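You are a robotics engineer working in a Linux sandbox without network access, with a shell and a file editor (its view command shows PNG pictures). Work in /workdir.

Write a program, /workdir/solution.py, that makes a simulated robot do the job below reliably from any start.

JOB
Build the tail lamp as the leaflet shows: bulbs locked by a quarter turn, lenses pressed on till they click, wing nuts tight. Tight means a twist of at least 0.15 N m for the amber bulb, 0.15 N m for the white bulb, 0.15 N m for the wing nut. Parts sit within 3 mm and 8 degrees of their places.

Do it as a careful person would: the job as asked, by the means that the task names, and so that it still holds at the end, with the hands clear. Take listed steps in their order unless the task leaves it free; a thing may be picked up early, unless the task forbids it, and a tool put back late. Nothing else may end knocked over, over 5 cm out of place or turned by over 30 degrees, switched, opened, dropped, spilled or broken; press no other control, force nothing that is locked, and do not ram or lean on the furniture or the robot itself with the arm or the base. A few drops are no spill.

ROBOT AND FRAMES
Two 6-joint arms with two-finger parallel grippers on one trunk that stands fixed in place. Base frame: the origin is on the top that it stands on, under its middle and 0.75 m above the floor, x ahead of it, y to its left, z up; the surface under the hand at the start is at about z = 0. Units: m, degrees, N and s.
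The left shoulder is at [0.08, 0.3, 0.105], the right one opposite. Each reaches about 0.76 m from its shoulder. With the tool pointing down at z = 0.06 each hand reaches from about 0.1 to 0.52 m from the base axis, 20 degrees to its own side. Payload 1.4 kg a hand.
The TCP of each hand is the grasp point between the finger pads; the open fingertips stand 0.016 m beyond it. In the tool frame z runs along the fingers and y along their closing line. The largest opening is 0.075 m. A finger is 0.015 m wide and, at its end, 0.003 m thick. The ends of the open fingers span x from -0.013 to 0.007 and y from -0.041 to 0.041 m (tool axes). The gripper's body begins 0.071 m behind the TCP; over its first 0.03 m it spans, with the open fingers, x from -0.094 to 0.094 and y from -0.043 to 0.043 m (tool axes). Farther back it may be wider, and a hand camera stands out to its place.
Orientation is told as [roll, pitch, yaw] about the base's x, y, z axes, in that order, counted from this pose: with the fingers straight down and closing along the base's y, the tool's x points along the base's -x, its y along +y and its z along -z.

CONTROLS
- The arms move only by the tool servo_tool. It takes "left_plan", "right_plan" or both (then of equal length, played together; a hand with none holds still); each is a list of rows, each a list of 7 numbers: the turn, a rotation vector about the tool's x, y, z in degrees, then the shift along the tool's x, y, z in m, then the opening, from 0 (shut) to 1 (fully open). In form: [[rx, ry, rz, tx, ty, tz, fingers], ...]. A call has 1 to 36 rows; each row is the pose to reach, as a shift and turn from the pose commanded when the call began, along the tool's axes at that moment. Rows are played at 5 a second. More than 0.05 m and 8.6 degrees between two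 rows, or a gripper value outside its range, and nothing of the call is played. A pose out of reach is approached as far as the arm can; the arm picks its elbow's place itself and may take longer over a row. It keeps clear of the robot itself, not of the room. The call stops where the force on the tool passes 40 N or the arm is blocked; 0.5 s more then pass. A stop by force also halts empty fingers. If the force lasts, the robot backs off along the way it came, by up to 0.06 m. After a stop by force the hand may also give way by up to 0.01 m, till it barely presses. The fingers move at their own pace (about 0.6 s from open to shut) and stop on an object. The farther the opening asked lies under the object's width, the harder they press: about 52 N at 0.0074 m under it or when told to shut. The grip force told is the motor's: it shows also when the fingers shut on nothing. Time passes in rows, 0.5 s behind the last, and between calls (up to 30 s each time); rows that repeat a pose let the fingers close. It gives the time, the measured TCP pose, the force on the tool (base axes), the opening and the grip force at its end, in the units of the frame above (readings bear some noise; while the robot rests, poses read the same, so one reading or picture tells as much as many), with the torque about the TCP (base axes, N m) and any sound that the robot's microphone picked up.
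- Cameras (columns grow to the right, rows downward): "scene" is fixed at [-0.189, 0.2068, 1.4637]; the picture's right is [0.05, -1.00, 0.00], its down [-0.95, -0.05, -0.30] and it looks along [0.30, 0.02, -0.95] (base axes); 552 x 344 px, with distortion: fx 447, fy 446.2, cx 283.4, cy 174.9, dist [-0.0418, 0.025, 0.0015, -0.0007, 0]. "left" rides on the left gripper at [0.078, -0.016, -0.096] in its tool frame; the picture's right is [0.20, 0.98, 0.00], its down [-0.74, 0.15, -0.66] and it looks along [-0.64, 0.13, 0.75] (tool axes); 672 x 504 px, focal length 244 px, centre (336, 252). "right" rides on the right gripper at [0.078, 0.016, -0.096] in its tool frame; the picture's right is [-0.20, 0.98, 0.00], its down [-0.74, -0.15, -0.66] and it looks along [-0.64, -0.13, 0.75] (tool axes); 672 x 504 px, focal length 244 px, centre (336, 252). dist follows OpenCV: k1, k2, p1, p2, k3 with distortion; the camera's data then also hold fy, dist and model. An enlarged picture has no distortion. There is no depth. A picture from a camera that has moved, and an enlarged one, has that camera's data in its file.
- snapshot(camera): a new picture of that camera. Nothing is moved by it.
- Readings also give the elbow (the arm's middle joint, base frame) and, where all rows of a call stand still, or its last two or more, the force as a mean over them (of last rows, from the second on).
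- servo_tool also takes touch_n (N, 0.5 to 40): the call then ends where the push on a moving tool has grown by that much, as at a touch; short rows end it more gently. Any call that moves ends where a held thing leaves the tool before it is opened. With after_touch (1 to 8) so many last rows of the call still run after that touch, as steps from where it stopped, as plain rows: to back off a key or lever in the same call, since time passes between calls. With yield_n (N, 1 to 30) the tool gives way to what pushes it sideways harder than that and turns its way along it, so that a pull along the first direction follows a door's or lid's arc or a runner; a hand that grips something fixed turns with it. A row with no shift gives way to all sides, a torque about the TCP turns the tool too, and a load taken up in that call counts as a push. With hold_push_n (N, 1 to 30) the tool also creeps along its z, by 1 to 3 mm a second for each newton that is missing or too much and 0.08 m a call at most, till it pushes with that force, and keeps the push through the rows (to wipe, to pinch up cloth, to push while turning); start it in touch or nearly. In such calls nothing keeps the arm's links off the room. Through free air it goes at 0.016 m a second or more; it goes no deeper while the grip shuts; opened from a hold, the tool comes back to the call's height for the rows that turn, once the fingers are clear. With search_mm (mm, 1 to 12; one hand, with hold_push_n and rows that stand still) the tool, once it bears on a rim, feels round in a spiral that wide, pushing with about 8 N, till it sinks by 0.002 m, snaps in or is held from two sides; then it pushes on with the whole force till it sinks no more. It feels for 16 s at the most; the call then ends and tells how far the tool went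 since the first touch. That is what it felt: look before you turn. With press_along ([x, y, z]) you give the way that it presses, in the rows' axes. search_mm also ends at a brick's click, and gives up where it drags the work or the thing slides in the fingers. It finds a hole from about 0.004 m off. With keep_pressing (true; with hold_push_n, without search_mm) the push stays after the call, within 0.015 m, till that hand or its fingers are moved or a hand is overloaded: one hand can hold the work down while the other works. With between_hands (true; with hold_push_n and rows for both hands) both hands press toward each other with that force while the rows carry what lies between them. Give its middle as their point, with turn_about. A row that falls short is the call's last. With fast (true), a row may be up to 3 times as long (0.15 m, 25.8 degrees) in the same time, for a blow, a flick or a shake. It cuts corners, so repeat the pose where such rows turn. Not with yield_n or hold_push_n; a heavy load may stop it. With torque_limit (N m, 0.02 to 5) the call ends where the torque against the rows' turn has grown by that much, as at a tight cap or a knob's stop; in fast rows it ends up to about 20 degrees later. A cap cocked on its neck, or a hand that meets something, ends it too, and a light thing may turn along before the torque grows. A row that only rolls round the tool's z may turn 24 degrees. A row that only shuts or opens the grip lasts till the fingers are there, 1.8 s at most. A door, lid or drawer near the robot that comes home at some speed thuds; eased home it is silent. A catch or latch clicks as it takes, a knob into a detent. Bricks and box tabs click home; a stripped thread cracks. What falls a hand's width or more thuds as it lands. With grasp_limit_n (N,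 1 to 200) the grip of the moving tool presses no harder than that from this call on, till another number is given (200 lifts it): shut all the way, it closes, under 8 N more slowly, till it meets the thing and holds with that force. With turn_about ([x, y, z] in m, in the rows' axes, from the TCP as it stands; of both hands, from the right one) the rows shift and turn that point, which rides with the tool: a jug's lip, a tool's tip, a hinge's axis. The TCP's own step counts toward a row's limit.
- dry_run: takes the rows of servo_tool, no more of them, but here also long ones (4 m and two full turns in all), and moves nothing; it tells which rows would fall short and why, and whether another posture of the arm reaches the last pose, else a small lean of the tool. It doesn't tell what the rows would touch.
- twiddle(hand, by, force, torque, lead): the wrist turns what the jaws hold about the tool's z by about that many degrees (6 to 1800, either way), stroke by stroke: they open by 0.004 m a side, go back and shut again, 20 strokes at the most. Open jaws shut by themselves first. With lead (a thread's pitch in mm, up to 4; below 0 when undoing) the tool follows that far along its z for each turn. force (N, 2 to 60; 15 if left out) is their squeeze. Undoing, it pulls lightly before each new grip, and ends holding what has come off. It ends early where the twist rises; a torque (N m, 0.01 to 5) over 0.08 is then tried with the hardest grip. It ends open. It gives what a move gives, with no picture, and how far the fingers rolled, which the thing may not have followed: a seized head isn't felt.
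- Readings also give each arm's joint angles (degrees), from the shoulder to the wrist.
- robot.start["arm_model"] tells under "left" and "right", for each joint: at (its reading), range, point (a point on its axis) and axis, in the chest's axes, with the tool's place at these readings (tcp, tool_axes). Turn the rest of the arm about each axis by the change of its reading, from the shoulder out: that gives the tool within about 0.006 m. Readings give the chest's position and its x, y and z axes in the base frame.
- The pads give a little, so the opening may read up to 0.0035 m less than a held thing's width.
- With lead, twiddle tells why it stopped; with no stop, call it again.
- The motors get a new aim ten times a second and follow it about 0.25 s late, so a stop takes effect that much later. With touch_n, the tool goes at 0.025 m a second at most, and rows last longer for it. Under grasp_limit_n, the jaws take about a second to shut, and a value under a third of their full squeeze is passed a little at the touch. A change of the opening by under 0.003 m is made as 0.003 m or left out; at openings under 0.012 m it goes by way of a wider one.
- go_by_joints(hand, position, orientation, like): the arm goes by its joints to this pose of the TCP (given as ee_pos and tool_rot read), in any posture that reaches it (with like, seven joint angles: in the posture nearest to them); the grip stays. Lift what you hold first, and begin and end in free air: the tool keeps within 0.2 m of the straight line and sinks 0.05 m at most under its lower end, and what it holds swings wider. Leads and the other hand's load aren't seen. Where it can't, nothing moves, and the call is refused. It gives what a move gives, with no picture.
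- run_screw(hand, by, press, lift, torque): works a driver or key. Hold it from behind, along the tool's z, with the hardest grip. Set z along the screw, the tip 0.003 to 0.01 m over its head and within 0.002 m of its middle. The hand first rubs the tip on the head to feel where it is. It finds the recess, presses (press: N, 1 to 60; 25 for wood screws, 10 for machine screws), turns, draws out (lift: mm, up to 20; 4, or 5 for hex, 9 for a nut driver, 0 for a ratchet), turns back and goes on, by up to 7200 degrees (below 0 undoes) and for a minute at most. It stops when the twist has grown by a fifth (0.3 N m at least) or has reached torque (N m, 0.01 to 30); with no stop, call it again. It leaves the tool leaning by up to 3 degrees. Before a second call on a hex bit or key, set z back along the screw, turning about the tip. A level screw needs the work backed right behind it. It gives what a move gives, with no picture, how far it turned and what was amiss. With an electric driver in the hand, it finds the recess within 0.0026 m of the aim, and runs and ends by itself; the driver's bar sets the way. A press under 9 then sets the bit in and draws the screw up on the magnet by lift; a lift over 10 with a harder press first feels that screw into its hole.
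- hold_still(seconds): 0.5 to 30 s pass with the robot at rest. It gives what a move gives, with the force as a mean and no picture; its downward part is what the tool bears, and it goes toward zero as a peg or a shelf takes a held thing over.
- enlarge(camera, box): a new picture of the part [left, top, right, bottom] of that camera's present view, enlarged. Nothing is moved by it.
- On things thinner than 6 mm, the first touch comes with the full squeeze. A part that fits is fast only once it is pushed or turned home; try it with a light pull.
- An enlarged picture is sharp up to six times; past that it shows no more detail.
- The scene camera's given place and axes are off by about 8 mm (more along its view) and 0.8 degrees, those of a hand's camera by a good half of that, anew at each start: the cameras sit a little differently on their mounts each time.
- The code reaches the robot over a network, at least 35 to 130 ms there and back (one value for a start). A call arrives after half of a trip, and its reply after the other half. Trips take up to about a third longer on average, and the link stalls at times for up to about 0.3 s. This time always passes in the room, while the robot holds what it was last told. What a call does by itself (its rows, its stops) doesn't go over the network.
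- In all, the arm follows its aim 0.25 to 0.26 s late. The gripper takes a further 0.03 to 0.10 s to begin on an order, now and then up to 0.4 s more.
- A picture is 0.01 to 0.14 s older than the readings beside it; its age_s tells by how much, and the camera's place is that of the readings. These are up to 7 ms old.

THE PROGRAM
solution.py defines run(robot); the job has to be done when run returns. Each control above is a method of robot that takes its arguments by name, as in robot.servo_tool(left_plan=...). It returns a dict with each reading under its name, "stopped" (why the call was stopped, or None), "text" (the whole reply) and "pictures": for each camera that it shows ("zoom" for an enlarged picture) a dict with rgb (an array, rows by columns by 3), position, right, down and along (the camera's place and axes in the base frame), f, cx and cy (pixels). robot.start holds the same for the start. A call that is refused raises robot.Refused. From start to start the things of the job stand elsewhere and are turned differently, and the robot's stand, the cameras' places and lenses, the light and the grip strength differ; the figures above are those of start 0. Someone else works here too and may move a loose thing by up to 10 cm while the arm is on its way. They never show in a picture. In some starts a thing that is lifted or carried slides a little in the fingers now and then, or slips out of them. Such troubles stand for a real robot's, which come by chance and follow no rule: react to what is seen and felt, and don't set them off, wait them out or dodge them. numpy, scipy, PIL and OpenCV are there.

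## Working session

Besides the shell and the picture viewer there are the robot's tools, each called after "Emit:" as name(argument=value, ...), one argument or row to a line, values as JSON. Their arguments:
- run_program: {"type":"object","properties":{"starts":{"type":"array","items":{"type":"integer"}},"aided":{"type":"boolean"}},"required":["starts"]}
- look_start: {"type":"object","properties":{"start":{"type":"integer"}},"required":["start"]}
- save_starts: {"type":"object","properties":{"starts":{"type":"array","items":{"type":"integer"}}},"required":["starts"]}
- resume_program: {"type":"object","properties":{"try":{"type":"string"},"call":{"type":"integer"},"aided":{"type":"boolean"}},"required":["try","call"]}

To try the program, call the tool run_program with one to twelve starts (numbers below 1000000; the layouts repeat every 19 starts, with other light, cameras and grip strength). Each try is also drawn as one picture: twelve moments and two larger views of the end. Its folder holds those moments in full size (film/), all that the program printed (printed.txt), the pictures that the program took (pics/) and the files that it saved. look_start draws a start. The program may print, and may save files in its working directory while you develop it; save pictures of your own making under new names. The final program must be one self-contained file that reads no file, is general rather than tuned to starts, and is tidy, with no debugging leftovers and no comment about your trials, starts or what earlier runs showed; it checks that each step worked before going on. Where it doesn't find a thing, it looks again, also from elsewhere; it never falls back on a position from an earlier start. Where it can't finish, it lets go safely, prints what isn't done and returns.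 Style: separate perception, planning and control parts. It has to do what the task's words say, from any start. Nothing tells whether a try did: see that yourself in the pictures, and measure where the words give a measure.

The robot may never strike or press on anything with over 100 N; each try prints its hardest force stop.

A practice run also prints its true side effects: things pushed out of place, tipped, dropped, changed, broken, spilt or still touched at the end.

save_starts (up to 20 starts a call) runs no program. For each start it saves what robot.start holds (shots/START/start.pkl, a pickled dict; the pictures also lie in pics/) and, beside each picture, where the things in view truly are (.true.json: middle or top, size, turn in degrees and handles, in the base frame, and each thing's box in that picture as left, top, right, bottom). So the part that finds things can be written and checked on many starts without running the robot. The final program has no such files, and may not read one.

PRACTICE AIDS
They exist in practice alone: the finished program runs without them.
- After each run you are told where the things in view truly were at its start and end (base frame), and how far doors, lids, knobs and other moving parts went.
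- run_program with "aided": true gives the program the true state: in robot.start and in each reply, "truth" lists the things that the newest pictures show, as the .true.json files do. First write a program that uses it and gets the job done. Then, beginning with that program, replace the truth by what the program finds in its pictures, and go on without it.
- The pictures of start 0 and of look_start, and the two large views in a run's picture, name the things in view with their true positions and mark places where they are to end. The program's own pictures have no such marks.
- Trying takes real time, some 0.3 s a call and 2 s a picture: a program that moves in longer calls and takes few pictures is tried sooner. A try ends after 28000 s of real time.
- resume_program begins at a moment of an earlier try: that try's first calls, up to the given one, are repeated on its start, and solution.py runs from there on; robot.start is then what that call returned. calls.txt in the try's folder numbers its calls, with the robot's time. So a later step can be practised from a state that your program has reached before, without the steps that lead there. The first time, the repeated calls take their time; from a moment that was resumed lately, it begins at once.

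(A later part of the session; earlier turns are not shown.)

```bash
cd /workdir; cat src/m_arm.py src/n_hands.py src/o_fitter.py
```

```text
# ======================================================================================
# Control: one soft arm
# ======================================================================================

class Interrupted(Trouble):
    """The robot ended a move early."""


class Arm:
    """Moves an arm in true joint angles.

    The robot is only told shifts, so the aim of the motors is kept here. A joint rests short of its aim by
    its friction; that slack is learnt and added to every move. A force is made by aiming beyond the contact.
    """

    STIFFNESS = np.array([80.0, 80.0, 80.0, 17.0, 17.0, 17.0])
    FRICTION = np.array([0.6, 1.3, 1.0, 0.8, 0.7, 0.8]) * DEG
    TAP_GAIN = np.array([0.42, 0.6, 0.6, 0.42, 0.42, 0.42])
    EASE = 0.25 * DEG

    def __init__(self, robot, side, calibration):
        self.robot, self.side, self.calibration = robot, side, calibration
        self.friction = {way: self.FRICTION.copy() for way in (-1, 1)}
        self.opening = FULL_OPENING
        self.correction = np.eye(4)
        self.load, self.snaps = None, 0
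        self.read(robot.start)
        self.aim, self.aim_known = self.reading.copy(), False

    # ---- state

    def read(self, reply):
        """Takes the readings; the tool's pose is finer than the joint angles and refines them."""
        angles = np.delete(reply[self.side + "_joint angles"], 2)
        q = (angles - JOINT_ZERO) * JOINT_SIGN[self.side] * DEG
        tool = pose(np.subtract(reply[self.side + "_ee_pos"], self.calibration.feet[self.side]),
                    Rotation.from_euler("xyz", reply[self.side + "_tool_rot"], degrees=True).as_matrix() @ TOOL_DOWN)
        scale = np.array([1, 1, 1, 10, 10, 10])
        J, error = jacobian(q) * scale[:, None], difference(tool, chain(q)[0]) * scale
        self.reading = q + np.linalg.solve(J.T @ J + np.eye(6), J.T @ error)
        self.width = reply[self.side + "_width"]
        self.force = np.array(reply[self.side + "_ft_force"])
        self.torque = np.array(reply[self.side + "_torque"])
        self.snaps += "snap" in reply.get("text", "").partition("heard")[2]

    @property
    def foot(self):
        return self.correction @ self.calibration.foot(self.side)

    @property
    def joints(self):
        return self.calibration.true_joints(self.side, self.reading, self.aim)

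    @property
    def tool(self):
        return self.foot @ chain(self.joints)[0]

    @property
    def slack(self):
        return self.aim - self.motor_angles(self.joints)

    def motor_angles(self, q):
        return q - self.calibration.joint_error(self.side, q)

    def joints_for(self, tools):
        return solve_chain(inv(self.foot) @ tools)

    def jacobian(self, point=None):
        return np.kron(np.eye(2), self.foot[:3, :3]) @ jacobian(self.joints, point)

    # ---- aims

    def take_aim(self):
        """Sets the motors' aim to a known one, where the arm stands."""
        if self.aim_known:
            return
        aim = np.clip(self.reading, JOINT_LOW + DEG, JOINT_HIGH - DEG)
        tool = chain(aim)[0]
        try:
            self.read(self.robot.go_by_joints(
                hand=self.side, position=(tool[:3, 3] + self.calibration.feet[self.side]).tolist(),
                orientation=Rotation.from_matrix(tool[:3, :3] @ TOOL_DOWN).as_euler("xyz", degrees=True).tolist()))
            self.aim, self.aim_known = aim, True
        except self.robot.Refused:
            pass

    def rows_through(self, aims, pace, turn):
        """The aims of the rows that lead through these aims, easing in and out."""
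        corners = np.clip(np.vstack([self.aim, aims]), JOINT_LOW + 0.3 * DEG, JOINT_HIGH - 0.3 * DEG)
        fine = np.vstack([corners[:1]] + [np.linspace(a, b, 9)[1:] for a, b in zip(corners, corners[1:])])
        T = chain(fine)[0]
        turned = norm(rotvec(T[1:, :3, :3] @ T[:-1, :3, :3].transpose(0, 2, 1)))
        moved = np.maximum(norm(np.diff(T[:, :3, 3], axis=0)), 0.2 * np.abs(np.diff(fine, axis=0)).max(1))
        run = np.r_[0, np.cumsum(np.maximum(moved / pace, turned / turn) + 1e-9)]
        count = int(np.ceil(run[-1])) + (run[-1] > 2)
        steps = np.ones(count)
        steps[[0, -1]] = 0.5
        at = np.cumsum(steps) / steps.sum() * run[-1]
        return np.stack([np.interp(at, run, column) for column in fine.T], 1)

    def play(self, rows, **options):
        """Plays one row for each aim."""
        for first in range(0, len(rows), 20):
            part = rows[first:first + 20]
            steps = inv(chain(self.aim)[0]) @ chain(part)[0]
            plan = np.c_[rotvec(steps) / DEG, steps[:, :3, 3], np.full(len(part), self.opening / FULL_OPENING)]
            try:
                reply = self.robot.servo_tool(**{self.side + "_plan": plan.tolist()}, **options)
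            except self.robot.Refused as refusal:
                raise Trouble(str(refusal)) from refusal
            self.read(reply)
            self.aim = np.array(part[-1])
            if reply["stopped"]:
                self.aim, self.aim_known = self.reading.copy(), False
                raise Interrupted(reply["stopped"])

    def steer(self, aims, pace=0.03, turn=7 * DEG, rest=1, **options):
        rows = self.rows_through(np.atleast_2d(aims), pace, turn)
        self.play(np.vstack([rows] + [rows[-1]] * rest), **options)

    def grip(self, opening, force=200):
        self.opening = float(np.clip(opening, 0, FULL_OPENING))
        self.play([self.aim] * 3, grasp_limit_n=force)

    def relax(self):
        """Takes all push off the joints."""
        self.steer(self.motor_angles(self.joints), pace=0.012)

    # ---- moves

    def friction_toward(self, way):
        return np.where(way > 0, self.friction[1], -self.friction[-1])

    def learn_friction(self, way, moved):
        slack = self.slack
        for sign in (-1, 1):
            usable = (way == sign) & (moved * sign > 0.1 * DEG) & (slack * sign > 0.2 * DEG) & (slack * sign < 2.4 * DEG)
            self.friction[sign][usable] += 0.6 * (slack * sign - self.friction[sign])[usable]

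    def follow(self, path, pace=0.03, turn=7 * DEG, rest=1, learn=True, **options):
        """Moves through the joint angles of a path, leading each joint by its friction."""
        start = anchor = last = self.joints
        slack, way, aims = self.slack, np.zeros(6), []
        for q in path:
            going = np.abs(q - anchor) > 0.15 * DEG
            turning = going & (np.sign(q - anchor) != way)
            way, anchor = np.where(going, np.sign(q - anchor), way), np.where(going, q, anchor)
            if turning.any():
                start = np.where(turning, last, start)
                slack = np.where(turning, self.friction_toward(way), slack)
                aims.append(self.motor_angles(last) + np.where(turning, 0.8, 1) * slack)
            aims.append(self.motor_angles(q) + slack)
            last = q
        self.steer(aims, pace, turn, rest, **options)
        if learn:
            self.learn_friction(way, self.joints - start)

    def line_to(self, goal, step=0.006):
        """Joint angles along the straight way of the tool to a pose."""
        start = self.tool
        change = difference(goal, start)
        count = int(max(norm(change[3:]) / step, norm(change[:3]) / (4 * DEG))) + 1
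        path = self.joints_for(np.array([nudged(start, change * k / count) for k in range(1, count + 1)]))
        if np.isnan(path).any() or np.abs(np.diff(np.vstack([self.joints, path]), axis=0)).max() > 25 * DEG:
            raise Trouble("the way is out of reach")
        return path

    def glide(self, goal, pace=0.012, **options):
        self.follow(self.line_to(goal), pace, **options)

    def tap(self, change, extra=0.0):
        """Turns joints by less than they would slip by themselves, with one short pulse; it leaves them at ease."""
        way = np.sign(change)
        ease = np.clip(np.where(way != 0, way, self.aim - self.reading), -self.EASE, self.EASE)
        pulse = 1.35 * self.friction_toward(way) + way * extra + change / self.TAP_GAIN
        self.play([self.reading + np.where(way != 0, pulse, ease), self.reading + ease])

    def settle(self, goal, point=(0, 0, 0), tolerance=0.4 * MM, height=1.2 * MM, heading=1.0 * DEG, tries=10):
        """Brings a point that rides with the tool to where it lies when the tool is at the goal.

        The heavy joints make coarser steps, so the wrist makes up for what they leave over.
        """
        scale = np.array([1 / (2 * DEG), 1 / (2 * DEG), 1 / heading, 1 / tolerance, 1 / tolerance, 1 / height])
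        extra = np.zeros((6, 2))
        for attempt in range(tries + 1):
            error = difference(goal @ pose(point), self.tool @ pose(point)) * scale
            there = max(norm(error[3:5]), np.abs(error).max()) < 1
            if attempt == tries or (there and np.abs(self.aim - self.reading).max() < 2 * self.EASE):
                return there
            J, change = self.jacobian(point) * scale[:, None], np.zeros(6)
            for joints in () if there else ([3, 4, 5], [1, 3, 4, 5], [1, 2, 3, 4, 5], [0, 1, 2, 3, 4, 5]):
                change[joints] = np.linalg.lstsq(J[:, joints], error, rcond=None)[0]
                if np.abs(error - J @ change).max() < 0.7:
                    break
            if np.abs(change).max() > 12 * DEG:
                raise Trouble("the arm is far from where it should be")
            if np.abs(change).max() > 1.3 * DEG:
                self.follow([self.joints + change], 0.006)
                continue
            change[np.abs(change * norm(J.T)) < 0.3] = 0
            before, slot = self.joints, (np.arange(6), (change > 0).astype(int))
            self.tap(change, extra[slot])
            short = np.abs(change) - np.sign(change) * (self.joints - before)
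            extra[slot] = np.clip(extra[slot] + 0.7 * short / self.TAP_GAIN, -0.8 * DEG, 1.5 * DEG)


# ======================================================================================
# Control: going, taking and putting down
# ======================================================================================

class Hands:
    """The basic skills. One arm works at a time while the other is parked."""

    def __init__(self, arms, planner, eyes):
        self.arms, self.planner, self.eyes = arms, planner, eyes
        self.working = set()

    def travel(self, arm, goal):
        other = self.planner.other(arm)
        if other.side in self.working:
            self.park(other)
        self.working.add(arm.side)
        self.move(arm, goal)

    def move(self, arm, goal):
        arm.take_aim()
        arm.correction = np.eye(4)
        path = self.planner.space(arm).path(arm.joints, goal)
        if path is None:
            raise Trouble("no free way was found")
        arm.follow(path, rest=2)

    def park(self, arm):
        self.move(arm, self.planner.parking(arm))
        self.working.discard(arm.side)

    def travel_to(self, arm, tool):
        arm.correction = np.eye(4)
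        goal = arm.joints_for(tool)
        if not joint_room(goal) > 0:
            raise Trouble("the place is out of reach")
        self.travel(arm, goal)

    def look_at(self, arm, point, **options):
        """Brings the camera over a point; tells whether it could."""
        arm.correction = np.eye(4)
        outlooks = self.planner.outlooks(arm, point, **options)
        if len(outlooks):
            self.travel(arm, outlooks[0])
        return len(outlooks) > 0

    def sweep(self, arm, lean):
        """Swings the drawn-in hand round high over the table, looking to either side; yields at each halt."""
        outward = 1 if arm.side == "left" else -1
        for roll, swings in ((90, (-55, -25, 5, 35, 65, 95)), (-90, (70, 40, 10, -20, -50)), (0, (50,))):
            for swing in swings:
                arm.follow([perch(outward * swing * DEG, 0.17, 0.195, lean, outward * roll * DEG)], 0.045, 8 * DEG)
                yield
        self.working.add(arm.side)

    def rise(self, arm, height, pace=0.012):
        arm.glide(shifted(arm.tool, EZ * height), pace)

    def close_on(self, arm, part, grasp, squeeze):
        arm.grip(0, squeeze)
        if not grasp.width - 4.5 * MM < arm.width < grasp.width + 2.5 * MM:
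            arm.grip(grasp.opening)
            raise Trouble(f"the fingers did not close well on the {part.kind.name}")

    def come_down(self, arm, part, tool, opening):
        """Brings the fingers to a pose beside a part, measuring the part once more on the way."""
        beside, arm.opening = inv(part.pose) @ tool, opening
        self.travel_to(arm, shifted(tool, EZ * Planner.HOVER))
        arm.glide(shifted(tool, EZ * 0.018), rest=2)
        if self.eyes.measure(arm, part, 1.5 * MM, 1.5 * DEG).score < Eyes.GOOD:
            raise Trouble(f"the {part.kind.name} is not where it was")
        arm.glide(part.pose @ beside, 0.006)
        arm.settle(part.pose @ beside, tolerance=1.2 * MM, height=1.0 * MM, heading=1.5 * DEG, tries=3)

    def take(self, hop):
        """Grips a part and lifts it."""
        arm, part, grasp = hop.arm, hop.part, hop.grasp
        twin = inv(part.pose) @ hop.source
        self.come_down(arm, part, hop.start, grasp.opening)
        self.close_on(arm, part, grasp, part.kind.squeeze)
        held, meant = inv(arm.tool) @ part.pose @ twin, inv(grasp.tool)
        held[:3, :3] = rot(EY * rotvec(held[:3, :3] @ meant[:3, :3].T)[1]) @ meant[:3, :3]
        held[1, 3] = meant[1, 3]
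        arm.load = Load(part, grasp, held, held, arm.width)
        self.rise(arm, Planner.HOVER)

    def shove(self, shove):
        arm, part = shove.arm, shove.part
        self.come_down(arm, part, shove.start, 0.0)
        arm.glide(shifted(arm.tool, shove.way), 0.006, learn=False)
        part.pose = shifted(part.pose, 0.8 * shove.way)
        arm.glide(shifted(arm.tool, 0.15 * -shove.way), 0.006)
        self.rise(arm, Planner.HOVER)

    def let_go(self, arm, opening):
        load = arm.load
        load.part.pose = arm.tool @ load.pose
        arm.grip(opening)
        arm.load = None

    def sink(self, arm, depth, point):
        """Lowers the tool by the shoulder alone, which does not sway it. Gives how far it went."""
        before = apply(arm.tool, point)[2]
        arm.follow([arm.joints + np.eye(6)[1] * depth / -arm.jacobian(point)[5, 1]], 0.003, rest=2, learn=False)
        return before - apply(arm.tool, point)[2]

    def push(self, arm, force, point, seconds=1.0):
        """Builds up a downward push at a point that rides with the tool."""
        load = arm.jacobian(point)[5] * -force / Arm.STIFFNESS
        aim = arm.motor_angles(arm.joints) + load
        aim[1] += arm.friction[1][1]
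        arm.steer(aim, 0.012, rest=int(seconds * 5))

    def put_down(self, arm, target):
        """Sets the load on the table."""
        load = arm.load
        self.travel_to(arm, shifted(target @ inv(load.pose), EZ * Planner.HOVER))
        self.eyes.measure_load(arm)
        arm.glide(shifted(target @ inv(load.pose), EZ * 0.003), 0.008)
        self.sink(arm, 0.005, load.pose[:3, 3])
        arm.relax()
        self.let_go(arm, load.grasp.opening)
        settled = load.part.kind.settled(load.part.pose)
        load.part.pose = settled if tilt_of(target) < 30 * DEG else pose((*settled[:2, 3], target[2, 3]), target[:3, :3])
        self.rise(arm, Planner.HOVER)

    def back_off(self, arm):
        """After a step has failed: takes the push off, lifts the hand clear and gives the part that it has lost."""
        arm.take_aim()
        load, lost = arm.load, None
        if load:
            arm.grip(0, load.part.kind.squeeze)
            if abs(arm.width - load.width) > 3 * MM:
                self.let_go(arm, load.grasp.opening)
                lost = load.part
        arm.relax()
        for _ in range(4):
            space, above = self.planner.space(arm), arm.joints_for(shifted(arm.tool, EZ * 0.015))
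            if space.gaps(arm.joints[None])[0] < Space.TRAVEL_GAP and space.room(above) > 0:
                self.rise(arm, 0.015)
        return lost


# ======================================================================================
# Control: setting parts in, pressing them home and turning them tight
# ======================================================================================

class Fitter:
    """Works at the housing. Every step is measured against the housing itself."""

    FLEX = 0.17 * MM
    PECKS = MM * np.array([(0, 0, 0), (0, 0, 0), (1.2, 0, 0), (-1.2, 0, 0), (0, 1.2, 0), (0, -1.2, 0)])
    PITCH = {NUT: 1 * MM, AMBER_BULB: 4 * MM, WHITE_BULB: 4 * MM}
    STIFF, TIGHT = 0.25, 0.42

    def __init__(self, planner, eyes, hands):
        self.planner, self.eyes, self.hands = planner, eyes, hands

    def sight(self, arm, y):
        self.eyes.anchor(arm, self.eyes.view(arm, np.array((0, 0.6 * y, FLOOR)), 0.13))
        if arm.load:
            self.eyes.measure_load(arm)

    @staticmethod
    def height(arm, force=0.0):
        """How high the load's underside is; under a push the arm bends and reads too low."""
        return (arm.tool @ arm.load.pose)[2, 3] + Fitter.FLEX * force

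    def line_up(self, arm, seat, mouth):
        """Holds the load just over a pose, so that it gets there when the shoulder alone lowers it."""
        def over(height):
            slope = arm.jacobian(arm.load.pose[:3, 3])[:, 1]
            return nudged(mouth, slope / slope[5] * height) @ inv(arm.load.pose)

        arm.glide(over(0.004), 0.008, rest=2)
        for _ in range(3):
            self.sight(arm, seat.y)
            before = arm.reading
            arm.settle(over(0.003), arm.load.pose[:3, 3], heading=seat.heading)
            if arm.reading is before:
                break

    def goes_in(self, arm, seat):
        point, inside = arm.load.pose[:3, 3], max(seat.mouth - 0.0035, (seat.mouth + seat.rest) / 2)
        self.hands.sink(arm, 0.007, point)
        for force in (3, 6, 10):
            self.hands.push(arm, force, point, 0.4)
            if self.height(arm, force) < inside:
                return True
        return False

    def set_in(self, arm, seat, yaw):
        """Brings the load down into its seat; where it catches, it is lifted, measured again and tried a little aside."""
        load = arm.load
        self.hands.travel_to(arm, flat(0, seat.y, yaw, seat.approach) @ inv(load.pose))
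        self.sight(arm, seat.y)
        arm.glide(flat(0, seat.y, yaw, seat.approach - 0.002) @ inv(load.pose), 0.008)
        for peck in self.PECKS:
            self.line_up(arm, seat, shifted(flat(0, seat.y, yaw, seat.mouth), peck))
            if self.goes_in(arm, seat):
                if self.height(arm) > seat.rest + 0.002:
                    arm.glide(shifted(arm.tool, EZ * (seat.rest + MM - self.height(arm))), 0.006, learn=False)
                return
            arm.relax()
            self.hands.rise(arm, 0.01)
        raise Trouble(f"the {seat.kind.name} would not go in")

    def leave(self, arm, seat):
        """Lets go of the load in its seat and lifts the hand off."""
        part = arm.load.part
        arm.relax()
        self.hands.let_go(arm, seat.release)
        part.pose = flat(0, seat.y, yaw_of(part.pose), seat.rest)
        self.hands.rise(arm, Planner.HOVER)

    def snaps_home(self, arm, point):
        before = arm.snaps
        for force in (8, 14, 20, 26, 32):
            self.hands.push(arm, force, point, 0.6)
            if arm.snaps > before:
                return True
        return False

    def touch_down(self, part, at, opening, yaws):
        """Brings the fingertips of whichever hand suits best just over a point of a part."""
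        axes = [tool_axes(yaw * DEG, lean * DEG) for yaw in yaws for lean in (0, 10, 20, 30)]
        arm, tool = self.planner.stance([pose(at + EZ * 0.004 - R[:, 2] * FINGERTIP, R) for R in axes], opening)
        arm.opening = opening
        self.hands.travel_to(arm, shifted(tool, EZ * Planner.LIFT))
        self.sight(arm, at[1])
        arm.glide(tool, 0.008)
        return arm

    def press_seal(self, part):
        """Presses the seal's two cross bars down with the open fingers."""
        arm = self.touch_down(part, EZ * (part.pose[2, 3] + 0.003), 0.059, (0, 180))
        for force in (5, 12, 20):
            self.hands.push(arm, force, EZ * FINGERTIP)
        arm.relax()
        self.hands.rise(arm, Planner.HOVER)
        return arm

    def press_lens(self, part):
        """Presses on a lens with the fingertips till it clicks."""
        arm = self.touch_down(part, part.pose[:3, 3] + EZ * 0.052, 0.02, range(0, 360, 30))
        snapped = self.snaps_home(arm, EZ * FINGERTIP)
        arm.relax()
        self.hands.rise(arm, 0.02)
        if not snapped:
            raise Trouble(f"the {part.kind.name} did not click")
        return arm

    def stroke(self, part, seat, wanted):
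        """Turns a part clockwise in one grip; gives the arm, and whether the part has become tight."""
        arm, tools = self.planner.stroke(part, wanted)
        grasp, planned = part.kind.turning_grasps[0], part.pose
        arm.opening = grasp.opening
        self.hands.travel_to(arm, shifted(tools[0], EZ * Planner.LIFT))
        self.eyes.anchor(arm, self.eyes.view(arm, part.pose[:3, 3], 0.08))
        if part.kind.folds and abs(self.eyes.measure_heading(arm, part)) > 14 * DEG:
            return arm, False
        arm.glide(tools[0], 0.008)
        arm.settle(tools[0], tolerance=1.5 * MM, heading=3 * DEG, tries=2)
        self.hands.close_on(arm, part, grasp, 30)
        start, lead = arm.tool, self.PITCH[part.kind] / (2 * np.pi)
        path = [shifted(tool, (start - tools[0])[:3, 3] - EZ * (MM + lead * Planner.STEP * k)) for k, tool in enumerate(tools)]
        try:
            arm.follow(arm.joints_for(np.array(path[1:])), learn=False, torque_limit=self.STIFF)
            stiff = arm.torque[2] > self.STIFF
        except Interrupted:
            stiff = True
        tight = stiff and self.resists(arm, part)
        turned = (yaw_of(start) - yaw_of(arm.tool) + 0.5) % (2 * np.pi) - 0.5 - (25 if stiff else 8) * DEG
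        part.pose = flat(0, seat.y, yaw_of(planned) - turned, max(seat.home, planned[2, 3] - lead * turned))
        arm.relax()
        arm.grip(grasp.opening)
        self.hands.rise(arm, Planner.LIFT)
        return arm, tight

    def resists(self, arm, part):
        """Whether a gripped part stands against some degrees more with the twist of a tight one."""
        axis, start = pose(part.pose[:3, 3]), arm.tool
        for degrees in (3, 6, 10, 14):
            arm.glide(axis @ flat(0, 0, -degrees * DEG) @ inv(axis) @ start, learn=False, rest=2)
            if arm.torque[2] > self.TIGHT:
                return True
        return False

    def tighten(self, part, seat):
        """Turns a bulb or a nut, stroke by stroke, till it is tight; gives the arm that did it."""
        wanted, strokes = (180 * DEG, 50) if part.kind is NUT else (135 * DEG, 5)
        for _ in range(strokes):
            arm, tight = self.stroke(part, seat, wanted)
            if tight:
                return arm
        raise Trouble(f"the {part.kind.name} does not get tight")
```

```bash
cd /workdir; cat src/l_routes.py; for s in 38 39 40 41 42 43 44 45 46 47 48 49; do echo == $s; grep -c . runs/031_start$s/out.txt; grep '!!' runs/031_start$s/out.txt | cut -c1-130 | head -12; done
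```

```text
# ======================================================================================
# Planning: grasps, and stops on the way where one grasp will not do
# ======================================================================================

@dataclass
class Hop:
    """One carry: an arm takes a part with a grasp and brings it to a pose, which may be its seat."""
    part: Thing
    arm: object
    grasp: Grasp
    source: np.ndarray
    target: np.ndarray
    final: bool
    cost: float

    @property
    def start(self):
        return self.source @ self.grasp.tool


@dataclass
class Shove:
    """The shut fingers push a part along the table, from where no hand can take it."""
    part: Thing
    arm: object
    start: np.ndarray
    way: np.ndarray
    cost: float


class Planner:
    HOVER, LIFT = 0.035, 0.017
    STEP = 7.5 * DEG
    HOP_COST = 6.0

    def __init__(self, bench, calibration, arms):
        self.bench, self.calibration, self.arms = bench, calibration, arms

    def supposing(self, without, *added):
        return Planner(self.bench.changed(without, *added), self.calibration, self.arms)

    def other(self, arm):
        return self.arms[SIDES[1 - SIDES.index(arm.side)]]

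    def blocks(self, *without):
        return self.bench.blocks(*without) + self.calibration.fixed_blocks()

    def space(self, arm, *without, alone=False):
        """The room of an arm as it is now; alone leaves out the other arm."""
        load = arm.load
        balls = load and np.c_[apply(load.pose, load.part.kind.balls[:, :3]), load.part.kind.balls[:, 3]]
        blocks = self.blocks(load and load.part, *without) + ([] if alone else arm_blocks(self.other(arm)))
        return Space(arm, blocks, max(arm.width, arm.opening), balls)

    @staticmethod
    def posture_costs(space, tools, rise=HOVER, least=0.5 * MM):
        """What speaks against standing at each tool pose and coming down to it; infinite where it cannot be."""
        raised = tools + pose(EZ * rise) - np.eye(4)
        low, high = space.arm.joints_for(tools), space.arm.joints_for(raised)
        room = np.minimum(space.room(low), space.room(high))
        costs = np.full(len(tools), np.inf)
        able = np.flatnonzero((room > 2.5 * DEG) & (tools[:, 2, 2] < -0.5))
        gap = np.full(len(tools), -1.0)
        if len(able):
            gap[able] = space.gaps(low[able], 0.006)
            able = able[gap[able] > least]
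        if len(able):
            able = able[space.gaps((low[able] + high[able]) / 2, 0.006) > least]
            costs[able] = (2.5 * (1 + tools[able, 2, 2]) + np.exp(-room[able] / (6 * DEG))
                           + np.exp(-gap[able] / 0.002) + 0.1 * low[able, 5] ** 2)
        return costs

    def grasp_table(self, part, placings, seat=None):
        """For each placing of a part, each arm and each grasp: the cost, and the twin pose that has it."""
        kind, blocks, arms = part.kind, self.blocks(part), list(self.arms.values())
        twins = [kind.twins(T) for T in placings]
        everyone = np.vstack(twins)
        costs = np.full((len(everyone), len(arms), len(kind.grasps)), np.inf)
        for (side, arm), (index, grasp) in itertools.product(enumerate(arms), enumerate(kind.grasps)):
            if seat is None or grasp.fitting:
                opening, rise = (seat.release, seat.approach - seat.rest) if seat else (grasp.opening, self.HOVER)
                space = Space(arm, blocks, opening)
                costs[:, side, index] = self.posture_costs(space, everyone @ grasp.tool, rise) + grasp.cost / 2
        split = np.split(costs, np.cumsum([len(some) for some in twins])[:-1])
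        return np.array([some.min(0) for some in split]), np.array([t[some.argmin(0)] for t, some in zip(twins, split)])

    def can_take(self, part):
        return np.isfinite(self.grasp_table(part, [part.pose])[0]).any()

    def free_spots(self, part, count):
        """Places on the table, between the arms and well clear of all else."""
        base = self.calibration.base
        spots = apply(base, [(x, y, 0.01) for x in np.arange(0.12, 0.46, 0.02) for y in np.arange(-0.5, 0.51, 0.02)])
        clear = np.min([piece.distance(spots) for piece in self.blocks(part)], 0) - min(part.kind.reach, 0.05)
        ranges = np.array([norm(spots - self.calibration.foot(side)[:3, 3]) for side in SIDES])
        merit = (np.minimum(clear, 0.05) - 0.15 * np.abs(ranges - 0.33).max(0) - 0.05 * norm(spots)
                 - 10 * (clear < 0.018))
        chosen = []
        while len(chosen) < count and merit.max() > -5:
            chosen.append(spots[merit.argmax()])
            merit[norm(spots - chosen[-1]) < 0.065] = -10
        return chosen

    def stops(self, part):
        """Ever longer lists of poses in which the part can be put down on the way."""
        kind, blocks = part.kind, self.blocks(part) + [block(0.065, 0.165, 0, 0.1)]
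        for count in (5, 14, 40):
            found = [flat(*spot[:2], yaw) @ rest for spot in self.free_spots(part, count) for rest in kind.stops
                     for yaw in np.arange(0, max(kind.period(rest) - DEG, DEG), 30 * DEG)]
            found = [T for T in found if Thing(kind, T).gap_to(blocks) > 0.012]
            if found:
                yield found

    def route(self, part, seat=None, failed=()):
        """The first hop of the cheapest way of a part to a seat, or else to any free place; None if there is none."""
        kind, arms = part.kind, list(self.arms.values())

        def cheapest(costs, targets, final):
            placing, side, index = np.unravel_index(costs.argmin(), costs.shape)
            return Hop(part, arms[side], kind.grasps[index], sources[side, index], targets[placing, side, index],
                       final, costs.min())

        (take,), (sources,) = self.grasp_table(part, [part.pose])
        if not np.isfinite(take).any():
            return None
        for hop in failed:
            if isinstance(hop, Hop) and hop.part.kind is kind:
                take[arms.index(hop.arm), [grasp is hop.grasp for grasp in kind.grasps]] += 1.5
        if seat:
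            fit, goals = self.grasp_table(part, seat.goals(), seat)
            if np.isfinite(take + fit).any():
                return cheapest(take + fit, goals, True)
        for stops in self.stops(part):
            put, poses = self.grasp_table(part, stops)
            get = self.grasp_table(part, [kind.settled(T) for T in stops])[0] if len(kind.stops) > 1 else put
            onward = (get + fit.min(0)).min((1, 2)) if seat else np.zeros(len(stops))
            onward = np.minimum(onward, self.HOP_COST + (get + (put + onward[:, None, None]).min(0)).min((1, 2)))
            total = take + put + onward[:, None, None] + self.HOP_COST
            if np.isfinite(total).any():
                return cheapest(total, poses, False)
        return None

    def shove(self, part):
        """The best push that brings a part into the open; None if there is none."""
        kind, blocks, options = part.kind, self.blocks(part), []
        tilts = [np.eye(3)] + [rot(rot(EZ * k * 60 * DEG) @ EX * tilt * DEG) for k in range(6) for tilt in (15, 30)]
        axes = [tilt @ tool_axes(yaw) for tilt in tilts for yaw in np.arange(12) * 30 * DEG]
        spots = apply(part.pose, kind.balls[:, :3]) - part.middle
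        for heading in np.arange(24) * 15 * DEG:
            along = rot(EZ * heading) @ EX
            if min(part.gap_to(blocks, along * run) for run in (0.01, 0.03, 0.05, 0.07)) < min(part.gap_to(blocks) - MM, 0.004):
                continue
            tip = part.middle * (1, 1, 0) - along * ((kind.balls[:, 3] - spots @ along).max() + 0.012) + EZ * 0.004
            starts = np.array([pose(tip - R[:, 2] * FINGERTIP, R) for R in axes])
            moved = Thing(kind, shifted(part.pose, along * 0.05))
            outcome = 4 * (not self.supposing(part, moved).can_take(moved)) - 50 * min(moved.gap_to(blocks), 0.04)
            for arm in self.arms.values():
                costs = self.posture_costs(Space(arm, self.blocks(), 0.0), starts) + outcome
                for run in (0.03, 0.06):
                    costs += self.posture_costs(Space(arm, blocks, 0.0), starts + pose(along * run) - np.eye(4)) / 2
                options.append(Shove(part, arm, starts[costs.argmin()], along * 0.06, costs.min()))
        return min((shove for shove in options if shove.cost < np.inf), key=lambda shove: shove.cost, default=None)

    def hindrances(self, seat, parts):
        """Loose things that lie over the housing, or that no hand could take once the seat is filled."""
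        later = self.supposing(None, Thing(seat.kind, flat(0, seat.y, 0, seat.home), True))
        return [other for other in self.bench.loose() if other not in parts
                and (other.gap_to([block(0.032, 0.14, FLOOR, 0.2)]) < 0 or not later.can_take(other))]

    def moves(self, seat, done, failed):
        """What might be done next for a seat, the best first; None for what cannot be done."""
        parts, moved = self.bench.loose(seat.kind), [move.part for move in done]
        for other in self.hindrances(seat, parts):
            if other not in moved:
                yield self.route(other, None, failed)
        yield min(filter(None, (self.route(part, seat, failed) for part in parts)), key=lambda hop: hop.cost, default=None)
        for part, other in itertools.product(parts, self.bench.loose()):
            near = min(norm(other.middle - part.middle), norm(other.middle - EY * seat.y)) < other.kind.reach + 0.11
            if near and other is not part and other not in moved and self.supposing(other).route(part, seat):
                yield self.route(other, None, failed)
        for part in parts:
            yield self.shove(part)

    def next_move(self, seat, done, failed):
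        for move in filter(None, self.moves(seat, done, failed)):
            return move
        raise Trouble(f"no way was found to bring the {seat.kind.name} to its place")

    def stop_for(self, arm):
        """Where an arm can put down what it holds."""
        load = arm.load
        for stops in self.stops(load.part):
            twins = np.vstack([load.part.kind.twins(T) for T in stops])
            costs = self.posture_costs(Space(arm, self.blocks(load.part), load.grasp.opening), twins @ load.grasp.tool)
            if np.isfinite(costs).any():
                return twins[costs.argmin()]
        raise Trouble(f"there is no room to put down the {load.part.kind.name}")

    def stance(self, tools, opening, *without):
        """The arm and the one of these tool poses that suit each other best."""
        arms = list(self.arms.values())
        costs = np.array([self.posture_costs(Space(arm, self.blocks(*without), opening), np.array(tools), self.LIFT)
                          for arm in arms])
        if not np.isfinite(costs).any():
            raise Trouble("no hand can get there")
        side, index = np.unravel_index(costs.argmin(), costs.shape)
        return arms[side], tools[index]

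    def stroke(self, part, wanted):
        """The arm that turns a standing part farthest clockwise, and the tool's poses along that turn.

        On the way the tool may lean over from one turning grasp to the next.
        """
        grasps, blocks, count, options = part.kind.turning_grasps, self.blocks(part), round(2 * np.pi / self.STEP), []
        tools = np.array([[part.pose @ flat(0, 0, -k * self.STEP) @ grasp.tool for k in range(count)] for grasp in grasps])
        leaning = np.abs(np.arange(len(grasps))[:, None] - np.arange(len(grasps)))
        leaning = np.where(leaning > 1, np.inf, leaning)
        for arm in self.arms.values():
            shut, opened = (np.array([self.posture_costs(Space(arm, blocks, width), row, rise, -MM) for row in tools])
                            for width, rise in ((grasps[0].width, 0.0), (grasps[0].opening, self.LIFT)))
            for first in range(0, count, count // (part.kind.folds or count)):
                spent, ways = opened[:, first], [[tool] for tool in tools[:, first]]
                for steps in range(1, round(wanted / self.STEP) + 1):
                    at, before = (first + steps) % count, (spent + leaning).argmin(1)
                    spent = (spent + leaning).min(1) + shut[:, at] / 4
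                    if not np.isfinite(spent).any():
                        break
                    ways = [ways[index] + [tool] for index, tool in zip(before, tools[:, at])]
                    total = spent + opened[:, at]
                    options.append((total.min() - 3 * steps, arm, ways[total.argmin()]))
        cost, arm, way = min(options, key=lambda option: option[0], default=(np.inf, None, None))
        if not np.isfinite(cost):
            raise Trouble(f"no hand can turn the {part.kind.name}")
        return arm, np.array(way)

    def outlooks(self, arm, point, distances=(0.08, 0.11, 0.15, 0.2), leans=(0, -0.25, 0.3, 0.6), like=None):
        """Joint angles from which the arm's camera sees a point beyond its fingertips, best first."""
        axes = [(tool_axes(yaw, lean), lean) for yaw in np.arange(24) * 15 * DEG for lean in leans]
        tools = np.array([pose(point - distance * R[:, 2], R) for distance in distances for R, _ in axes])
        costs = np.array([1.5 * max(lean, 0) + 4 * distance for distance in distances for _, lean in axes])
        space, q = self.space(arm, alone=True), arm.joints_for(tools)
        able = np.flatnonzero(space.room(q) > 4 * DEG)
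        if len(able):
            able = able[space.gaps(q[able]) > Space.TRAVEL_GAP]
        roll = q[able, 5] - (0 if like is None else like[5])
        return q[able[np.argsort(costs[able] + 0.3 * np.abs(roll))]]

    def varied_outlooks(self, arm, point, count):
        """A few outlooks on a point that differ as much as can be."""
        q, chosen = self.outlooks(arm, point, (0.11, 0.14, 0.2), (0, 0.35, 0.7)), [0]
        while len(chosen) < min(count, len(q)):
            chosen.append(norm((q[:, None] - q[chosen]) * (1, 1, 1, 1, 1, 0.5)).min(1).argmax())
        return sorted(q[chosen], key=lambda joints: joints[5]) if len(q) else []

    def parking(self, arm):
        """Joint angles with the hand drawn in and turned away from the other arm."""
        outward = 1 if arm.side == "left" else -1
        q = np.array([perch(outward * swing * DEG, radius, 0.16) for swing in (60, 80, 40, 100, 120, 20)
                      for radius in (0.17, 0.14)])
        return q[self.space(arm, alone=True).gaps(q, 0.04).argmax()]
== 38
1507
 869 1262.8   !! install the wing nut does not sit in its place
 869 1262.8   !! perform the wing nut does not sit in its place
1197 1758.2   !! search_everywhere no wing nut was found
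1276 1886.1   !! search_everywhere no wing nut was found
1421 2111.9   !! search_everywhere no wing nut was found
1612 2432.8   !! search_everywhere no wing nut was found
2009 3012.7   !! search_everywhere no wing nut was found
2088 3144.7   !! search_everywhere no wing nut was found
2088 3144.7   !! fill no wing nut was found
== 39
578
 463  672.8   !! settle the arm is far from where it should be
 463  672.8   !! line_up the arm is far from where it should be
 463  672.8   !! install the arm is far from where it should be
 463  672.8   !! perform the arm is far from where it should be
 555  800.0   !! come_down the amber lens is not where it was
 555  800.0   !! perform the amber lens is not where it was
 581  835.7   !! settle the arm is far from where it should be
 581  835.7   !! come_down the arm is far from where it should be
 581  835.7   !! perform the arm is far from where it should be
 599  878.3   !! close_on the fingers did not close well on the amber lens
 599  878.3   !! perform the fingers did not close well on the amber lens
 622  911.2   !! settle the arm is far from where it should be
== 40
360
 264  401.2   !! settle the arm is far from where it should be
 264  401.2   !! come_down the arm is far from where it should be
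 264  401.2   !! perform the arm is far from where it should be
 274  421.7   !! settle the arm is far from where it should be
 274  421.7   !! come_down the arm is far from where it should be
 274  421.7   !! perform the arm is far from where it should be
 285  448.1   !! settle the arm is far from where it should be
 285  448.1   !! come_down the arm is far from where it should be
 285  448.1   !! perform the arm is far from where it should be
 295  468.7   !! settle the arm is far from where it should be
 295  468.7   !! come_down the arm is far from where it should be
 295  468.7   !! perform the arm is far from where it should be
== 41
900
== 42
871
 815 1199.9   !! close_on the fingers did not close well on the wing nut
 815 1199.9   !! perform the fingers did not close well on the wing nut
== 43
17
== 44
1664
 500  661.6   !! settle row 1 steps farther than a row can; nothing moved
 500  661.6   !! line_up row 1 steps farther than a row can; nothing moved
 500  661.6   !! install row 1 steps farther than a row can; nothing moved
 500  661.6   !! perform row 1 steps farther than a row can; nothing moved
 624  814.7   !! settle row 1 steps farther than a row can; nothing moved
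 624  814.7   !! line_up row 1 steps farther than a row can; nothing moved
 624  814.7   !! install row 1 steps farther than a row can; nothing moved
 624  814.7   !! perform row 1 steps farther than a row can; nothing moved
 738  996.3   !! come_down no free way was found
 738  996.3   !! perform no free way was found
 742 1000.9   !! come_down no free way was found
 742 1000.9   !! perform no free way was found
== 45
425
 208  290.2   !! settle row 1 steps farther than a row can; nothing moved
 208  290.2   !! line_up row 1 steps farther than a row can; nothing moved
 208  290.2   !! install row 1 steps farther than a row can; nothing moved
 208  290.2   !! perform row 1 steps farther than a row can; nothing moved
 276  389.6   !! settle the arm is far from where it should be
 276  389.6   !! line_up the arm is far from where it should be
 276  389.6   !! install the arm is far from where it should be
 276  389.6   !! perform the arm is far from where it should be
 311  463.6   !! close_on the fingers did not close well on the amber bulb
 311  463.6   !! perform the fingers did not close well on the amber bulb
 325  500.2   !! close_on the fingers did not close well on the amber bulb
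 325  500.2   !! perform the fingers did not close well on the amber bulb
== 46
301
 246  365.2   !! close_on the fingers did not close well on the amber bulb
 246  365.2   !! perform the fingers did not close well on the amber bulb
 256  392.0   !! close_on the fingers did not close well on the amber bulb
 256  392.0   !! perform the fingers did not close well on the amber bulb
 266  419.9   !! close_on the fingers did not close well on the amber bulb
 266  419.9   !! perform the fingers did not close well on the amber bulb
 276  448.2   !! close_on the fingers did not close well on the amber bulb
 276  448.2   !! perform the fingers did not close well on the amber bulb
 286  476.8   !! close_on the fingers did not close well on the amber bulb
 286  476.8   !! perform the fingers did not close well on the amber bulb
 296  505.5   !! close_on the fingers did not close well on the amber bulb
 296  505.5   !! perform the fingers did not close well on the amber bulb
== 47
577
 477  678.4   !! close_on the fingers did not close well on the amber lens
 477  678.4   !! perform the fingers did not close well on the amber lens
 492  705.2   !! close_on the fingers did not close well on the amber lens
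 492  705.2   !! perform the fingers did not close well on the amber lens
 498  712.7   !! search no free way was found
 498  712.7   !! examine no free way was found
 578  830.9   !! close_on the fingers did not close well on the amber lens
 578  830.9   !! perform the fingers did not close well on the amber lens
 584  841.0   !! search no free way was found
 584  841.0   !! examine no free way was found
 667  986.1   !! examine no free way was found
 670  992.8   !! examine no free way was found
== 48
584
 502  731.2   !! close_on the fingers did not close well on the amber lens
 502  731.2   !! perform the fingers did not close well on the amber lens
 516  757.8   !! close_on the fingers did not close well on the amber lens
 516  757.8   !! perform the fingers did not close well on the amber lens
 530  783.0   !! close_on the fingers did not close well on the amber lens
 530  783.0   !! perform the fingers did not close well on the amber lens
 544  809.5   !! close_on the fingers did not close well on the amber lens
 544  809.5   !! perform the fingers did not close well on the amber lens
 558  835.3   !! close_on the fingers did not close well on the amber lens
 558  835.3   !! perform the fingers did not close well on the amber lens
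 572  860.8   !! close_on the fingers did not close well on the amber lens
 572  860.8   !! perform the fingers did not close well on the amber lens
== 49
1137
 897 1376.7   !! settle row 1 steps farther than a row can; nothing moved
 897 1376.7   !! line_up row 1 steps farther than a row can; nothing moved
 897 1376.7   !! install row 1 steps farther than a row can; nothing moved
 897 1376.7   !! perform row 1 steps farther than a row can; nothing moved
 993 1529.0   !! close_on the fingers did not close well on the wing nut
 993 1529.0   !! stroke the fingers did not close well on the wing nut
 993 1529.0   !! install the fingers did not close well on the wing nut
 993 1529.0   !! perform the fingers did not close well on the wing nut
1088 1687.5   !! search_everywhere no wing nut was found
1233 1919.2   !! search_everywhere no wing nut was found
1312 2054.3   !! search_everywhere no wing nut was found
1457 2292.4   !! search_everywhere no wing nut was found
```

```bash
cd /workdir; cat runs/031_start43/out.txt | cut -c1-200; cat runs/031_start43/printed.txt | tail; tail -5 runs/031_start43/calls.txt; for s in 38 39 40 41 42 44 45 46 47 48 49; do grep 'END real' runs/031_start$s/out.txt | cut -c1-220; done
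```

```text
  60   68.3    find_housing . -> True
  60   68.3    look_for leaflet . . -> leaflet[281  95 132]
  60   68.3    look_for guard . . -> guard[ 167 -333   32]
  60   68.3    look_for bulb holder . . -> bulb holder[  0 295   8]
  60   68.3    look_for seal rest . . -> seal rest[126 115   6]
  60   68.3    look_for seal . . -> seal[125 129  14]
  60   68.3    look_for amber lens . . -> amber lens[-224 -159   25]
  60   68.3    look_for red lens . . -> red lens[ -63 -420   25]
  60   68.3    look_for white lens . . -> white lens[   4 -205   25]
  60   68.3    look_for reflector . . -> reflector[-10 428   7]
  60   68.3    look_for reflector . . -> reflector[-88  77   7]
  60   68.3    look_for reflector . . -> reflector[-165   42    7]
  60   68.3    look_for amber bulb . . -> amber bulb[-129  358   11]
  60   68.3    look_for white bulb . . -> white bulb[  0 247  11]
  60   68.3    look_for white bulb . . -> white bulb[ 82 367  11]
  60   68.3    look_for wing nut . . -> wing nut[-146  -41    7]
  60   68.3    look_for wing nut . . -> wing nut[-92 -62   7]
56 65.5 s snapshot
57 68.3 s servo_tool
58 68.3 s snapshot
59 68.4 s enlarge
60 68.5 s enlarge
2092 3162.4 END real 2785 cpu 385 {'snapshot': [589.0, 302.0, 0.0], 'go_by_joints': [8.0, 5.0, 11.0], 'servo_tool': [1288.0, 1795.0, 3149.0], 'enlarge': [207.0, 129.0, 0.0]}
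 656  988.2 END real 1014 cpu 80 {'snapshot': [88.0, 62.0, 0.0], 'go_by_joints': [5.0, 4.0, 8.0], 'servo_tool': [460.0, 698.0, 980.0], 'enlarge': [103.0, 69.0, 0.0]}
 333  544.2 END real 673 cpu 78 {'snapshot': [48.0, 38.0, 0.0], 'go_by_joints': [3.0, 1.0, 3.0], 'servo_tool': [218.0, 319.0, 539.0], 'enlarge': [64.0, 52.0, 0.0]}
 996 1515.6 END real 1595 cpu 102 {'snapshot': [62.0, 43.0, 0.0], 'go_by_joints': [7.0, 4.0, 12.0], 'servo_tool': [726.0, 1192.0, 1504.0], 'enlarge': [201.0, 136.0, 0.0]}
 902 1323.1 END real 1425 cpu 107 {'snapshot': [59.0, 38.0, 0.0], 'go_by_joints': [8.0, 5.0, 11.0], 'servo_tool': [639.0, 976.0, 1309.0], 'enlarge': [196.0, 123.0, 0.0]}
1492 2278.7 END real 2208 cpu 227 {'snapshot': [182.0, 102.0, 0.0], 'go_by_joints': [6.0, 6.0, 12.0], 'servo_tool': [1034.0, 1548.0, 2266.0], 'enlarge': [268.0, 159.0, 0.0]}
 385  652.6 END real 768 cpu 99 {'snapshot': [49.0, 34.0, 0.0], 'go_by_joints': [2.0, 1.0, 2.0], 'servo_tool': [260.0, 396.0, 648.0], 'enlarge': [73.0, 48.0, 0.0]}
 311  543.8 END real 657 cpu 88 {'snapshot': [38.0, 28.0, 0.0], 'go_by_joints': [2.0, 1.0, 2.0], 'servo_tool': [217.0, 318.0, 539.0], 'enlarge': [54.0, 36.0, 0.0]}
 674 1002.3 END real 1074 cpu 105 {'snapshot': [105.0, 69.0, 0.0], 'go_by_joints': [5.0, 5.0, 11.0], 'servo_tool': [464.0, 642.0, 989.0], 'enlarge': [100.0, 65.0, 0.0]}
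 592  893.5 END real 963 cpu 81 {'snapshot': [59.0, 41.0, 0.0], 'go_by_joints': [5.0, 4.0, 10.0], 'servo_tool': [421.0, 646.0, 883.0], 'enlarge': [107.0, 71.0, 0.0]}
1540 2450.8 END real 2270 cpu 243 {'snapshot': [303.0, 203.0, 0.0], 'go_by_joints': [8.0, 5.0, 13.0], 'servo_tool': [1025.0, 1550.0, 2438.0], 'enlarge': [203.0, 150.0, 0.0]}
```

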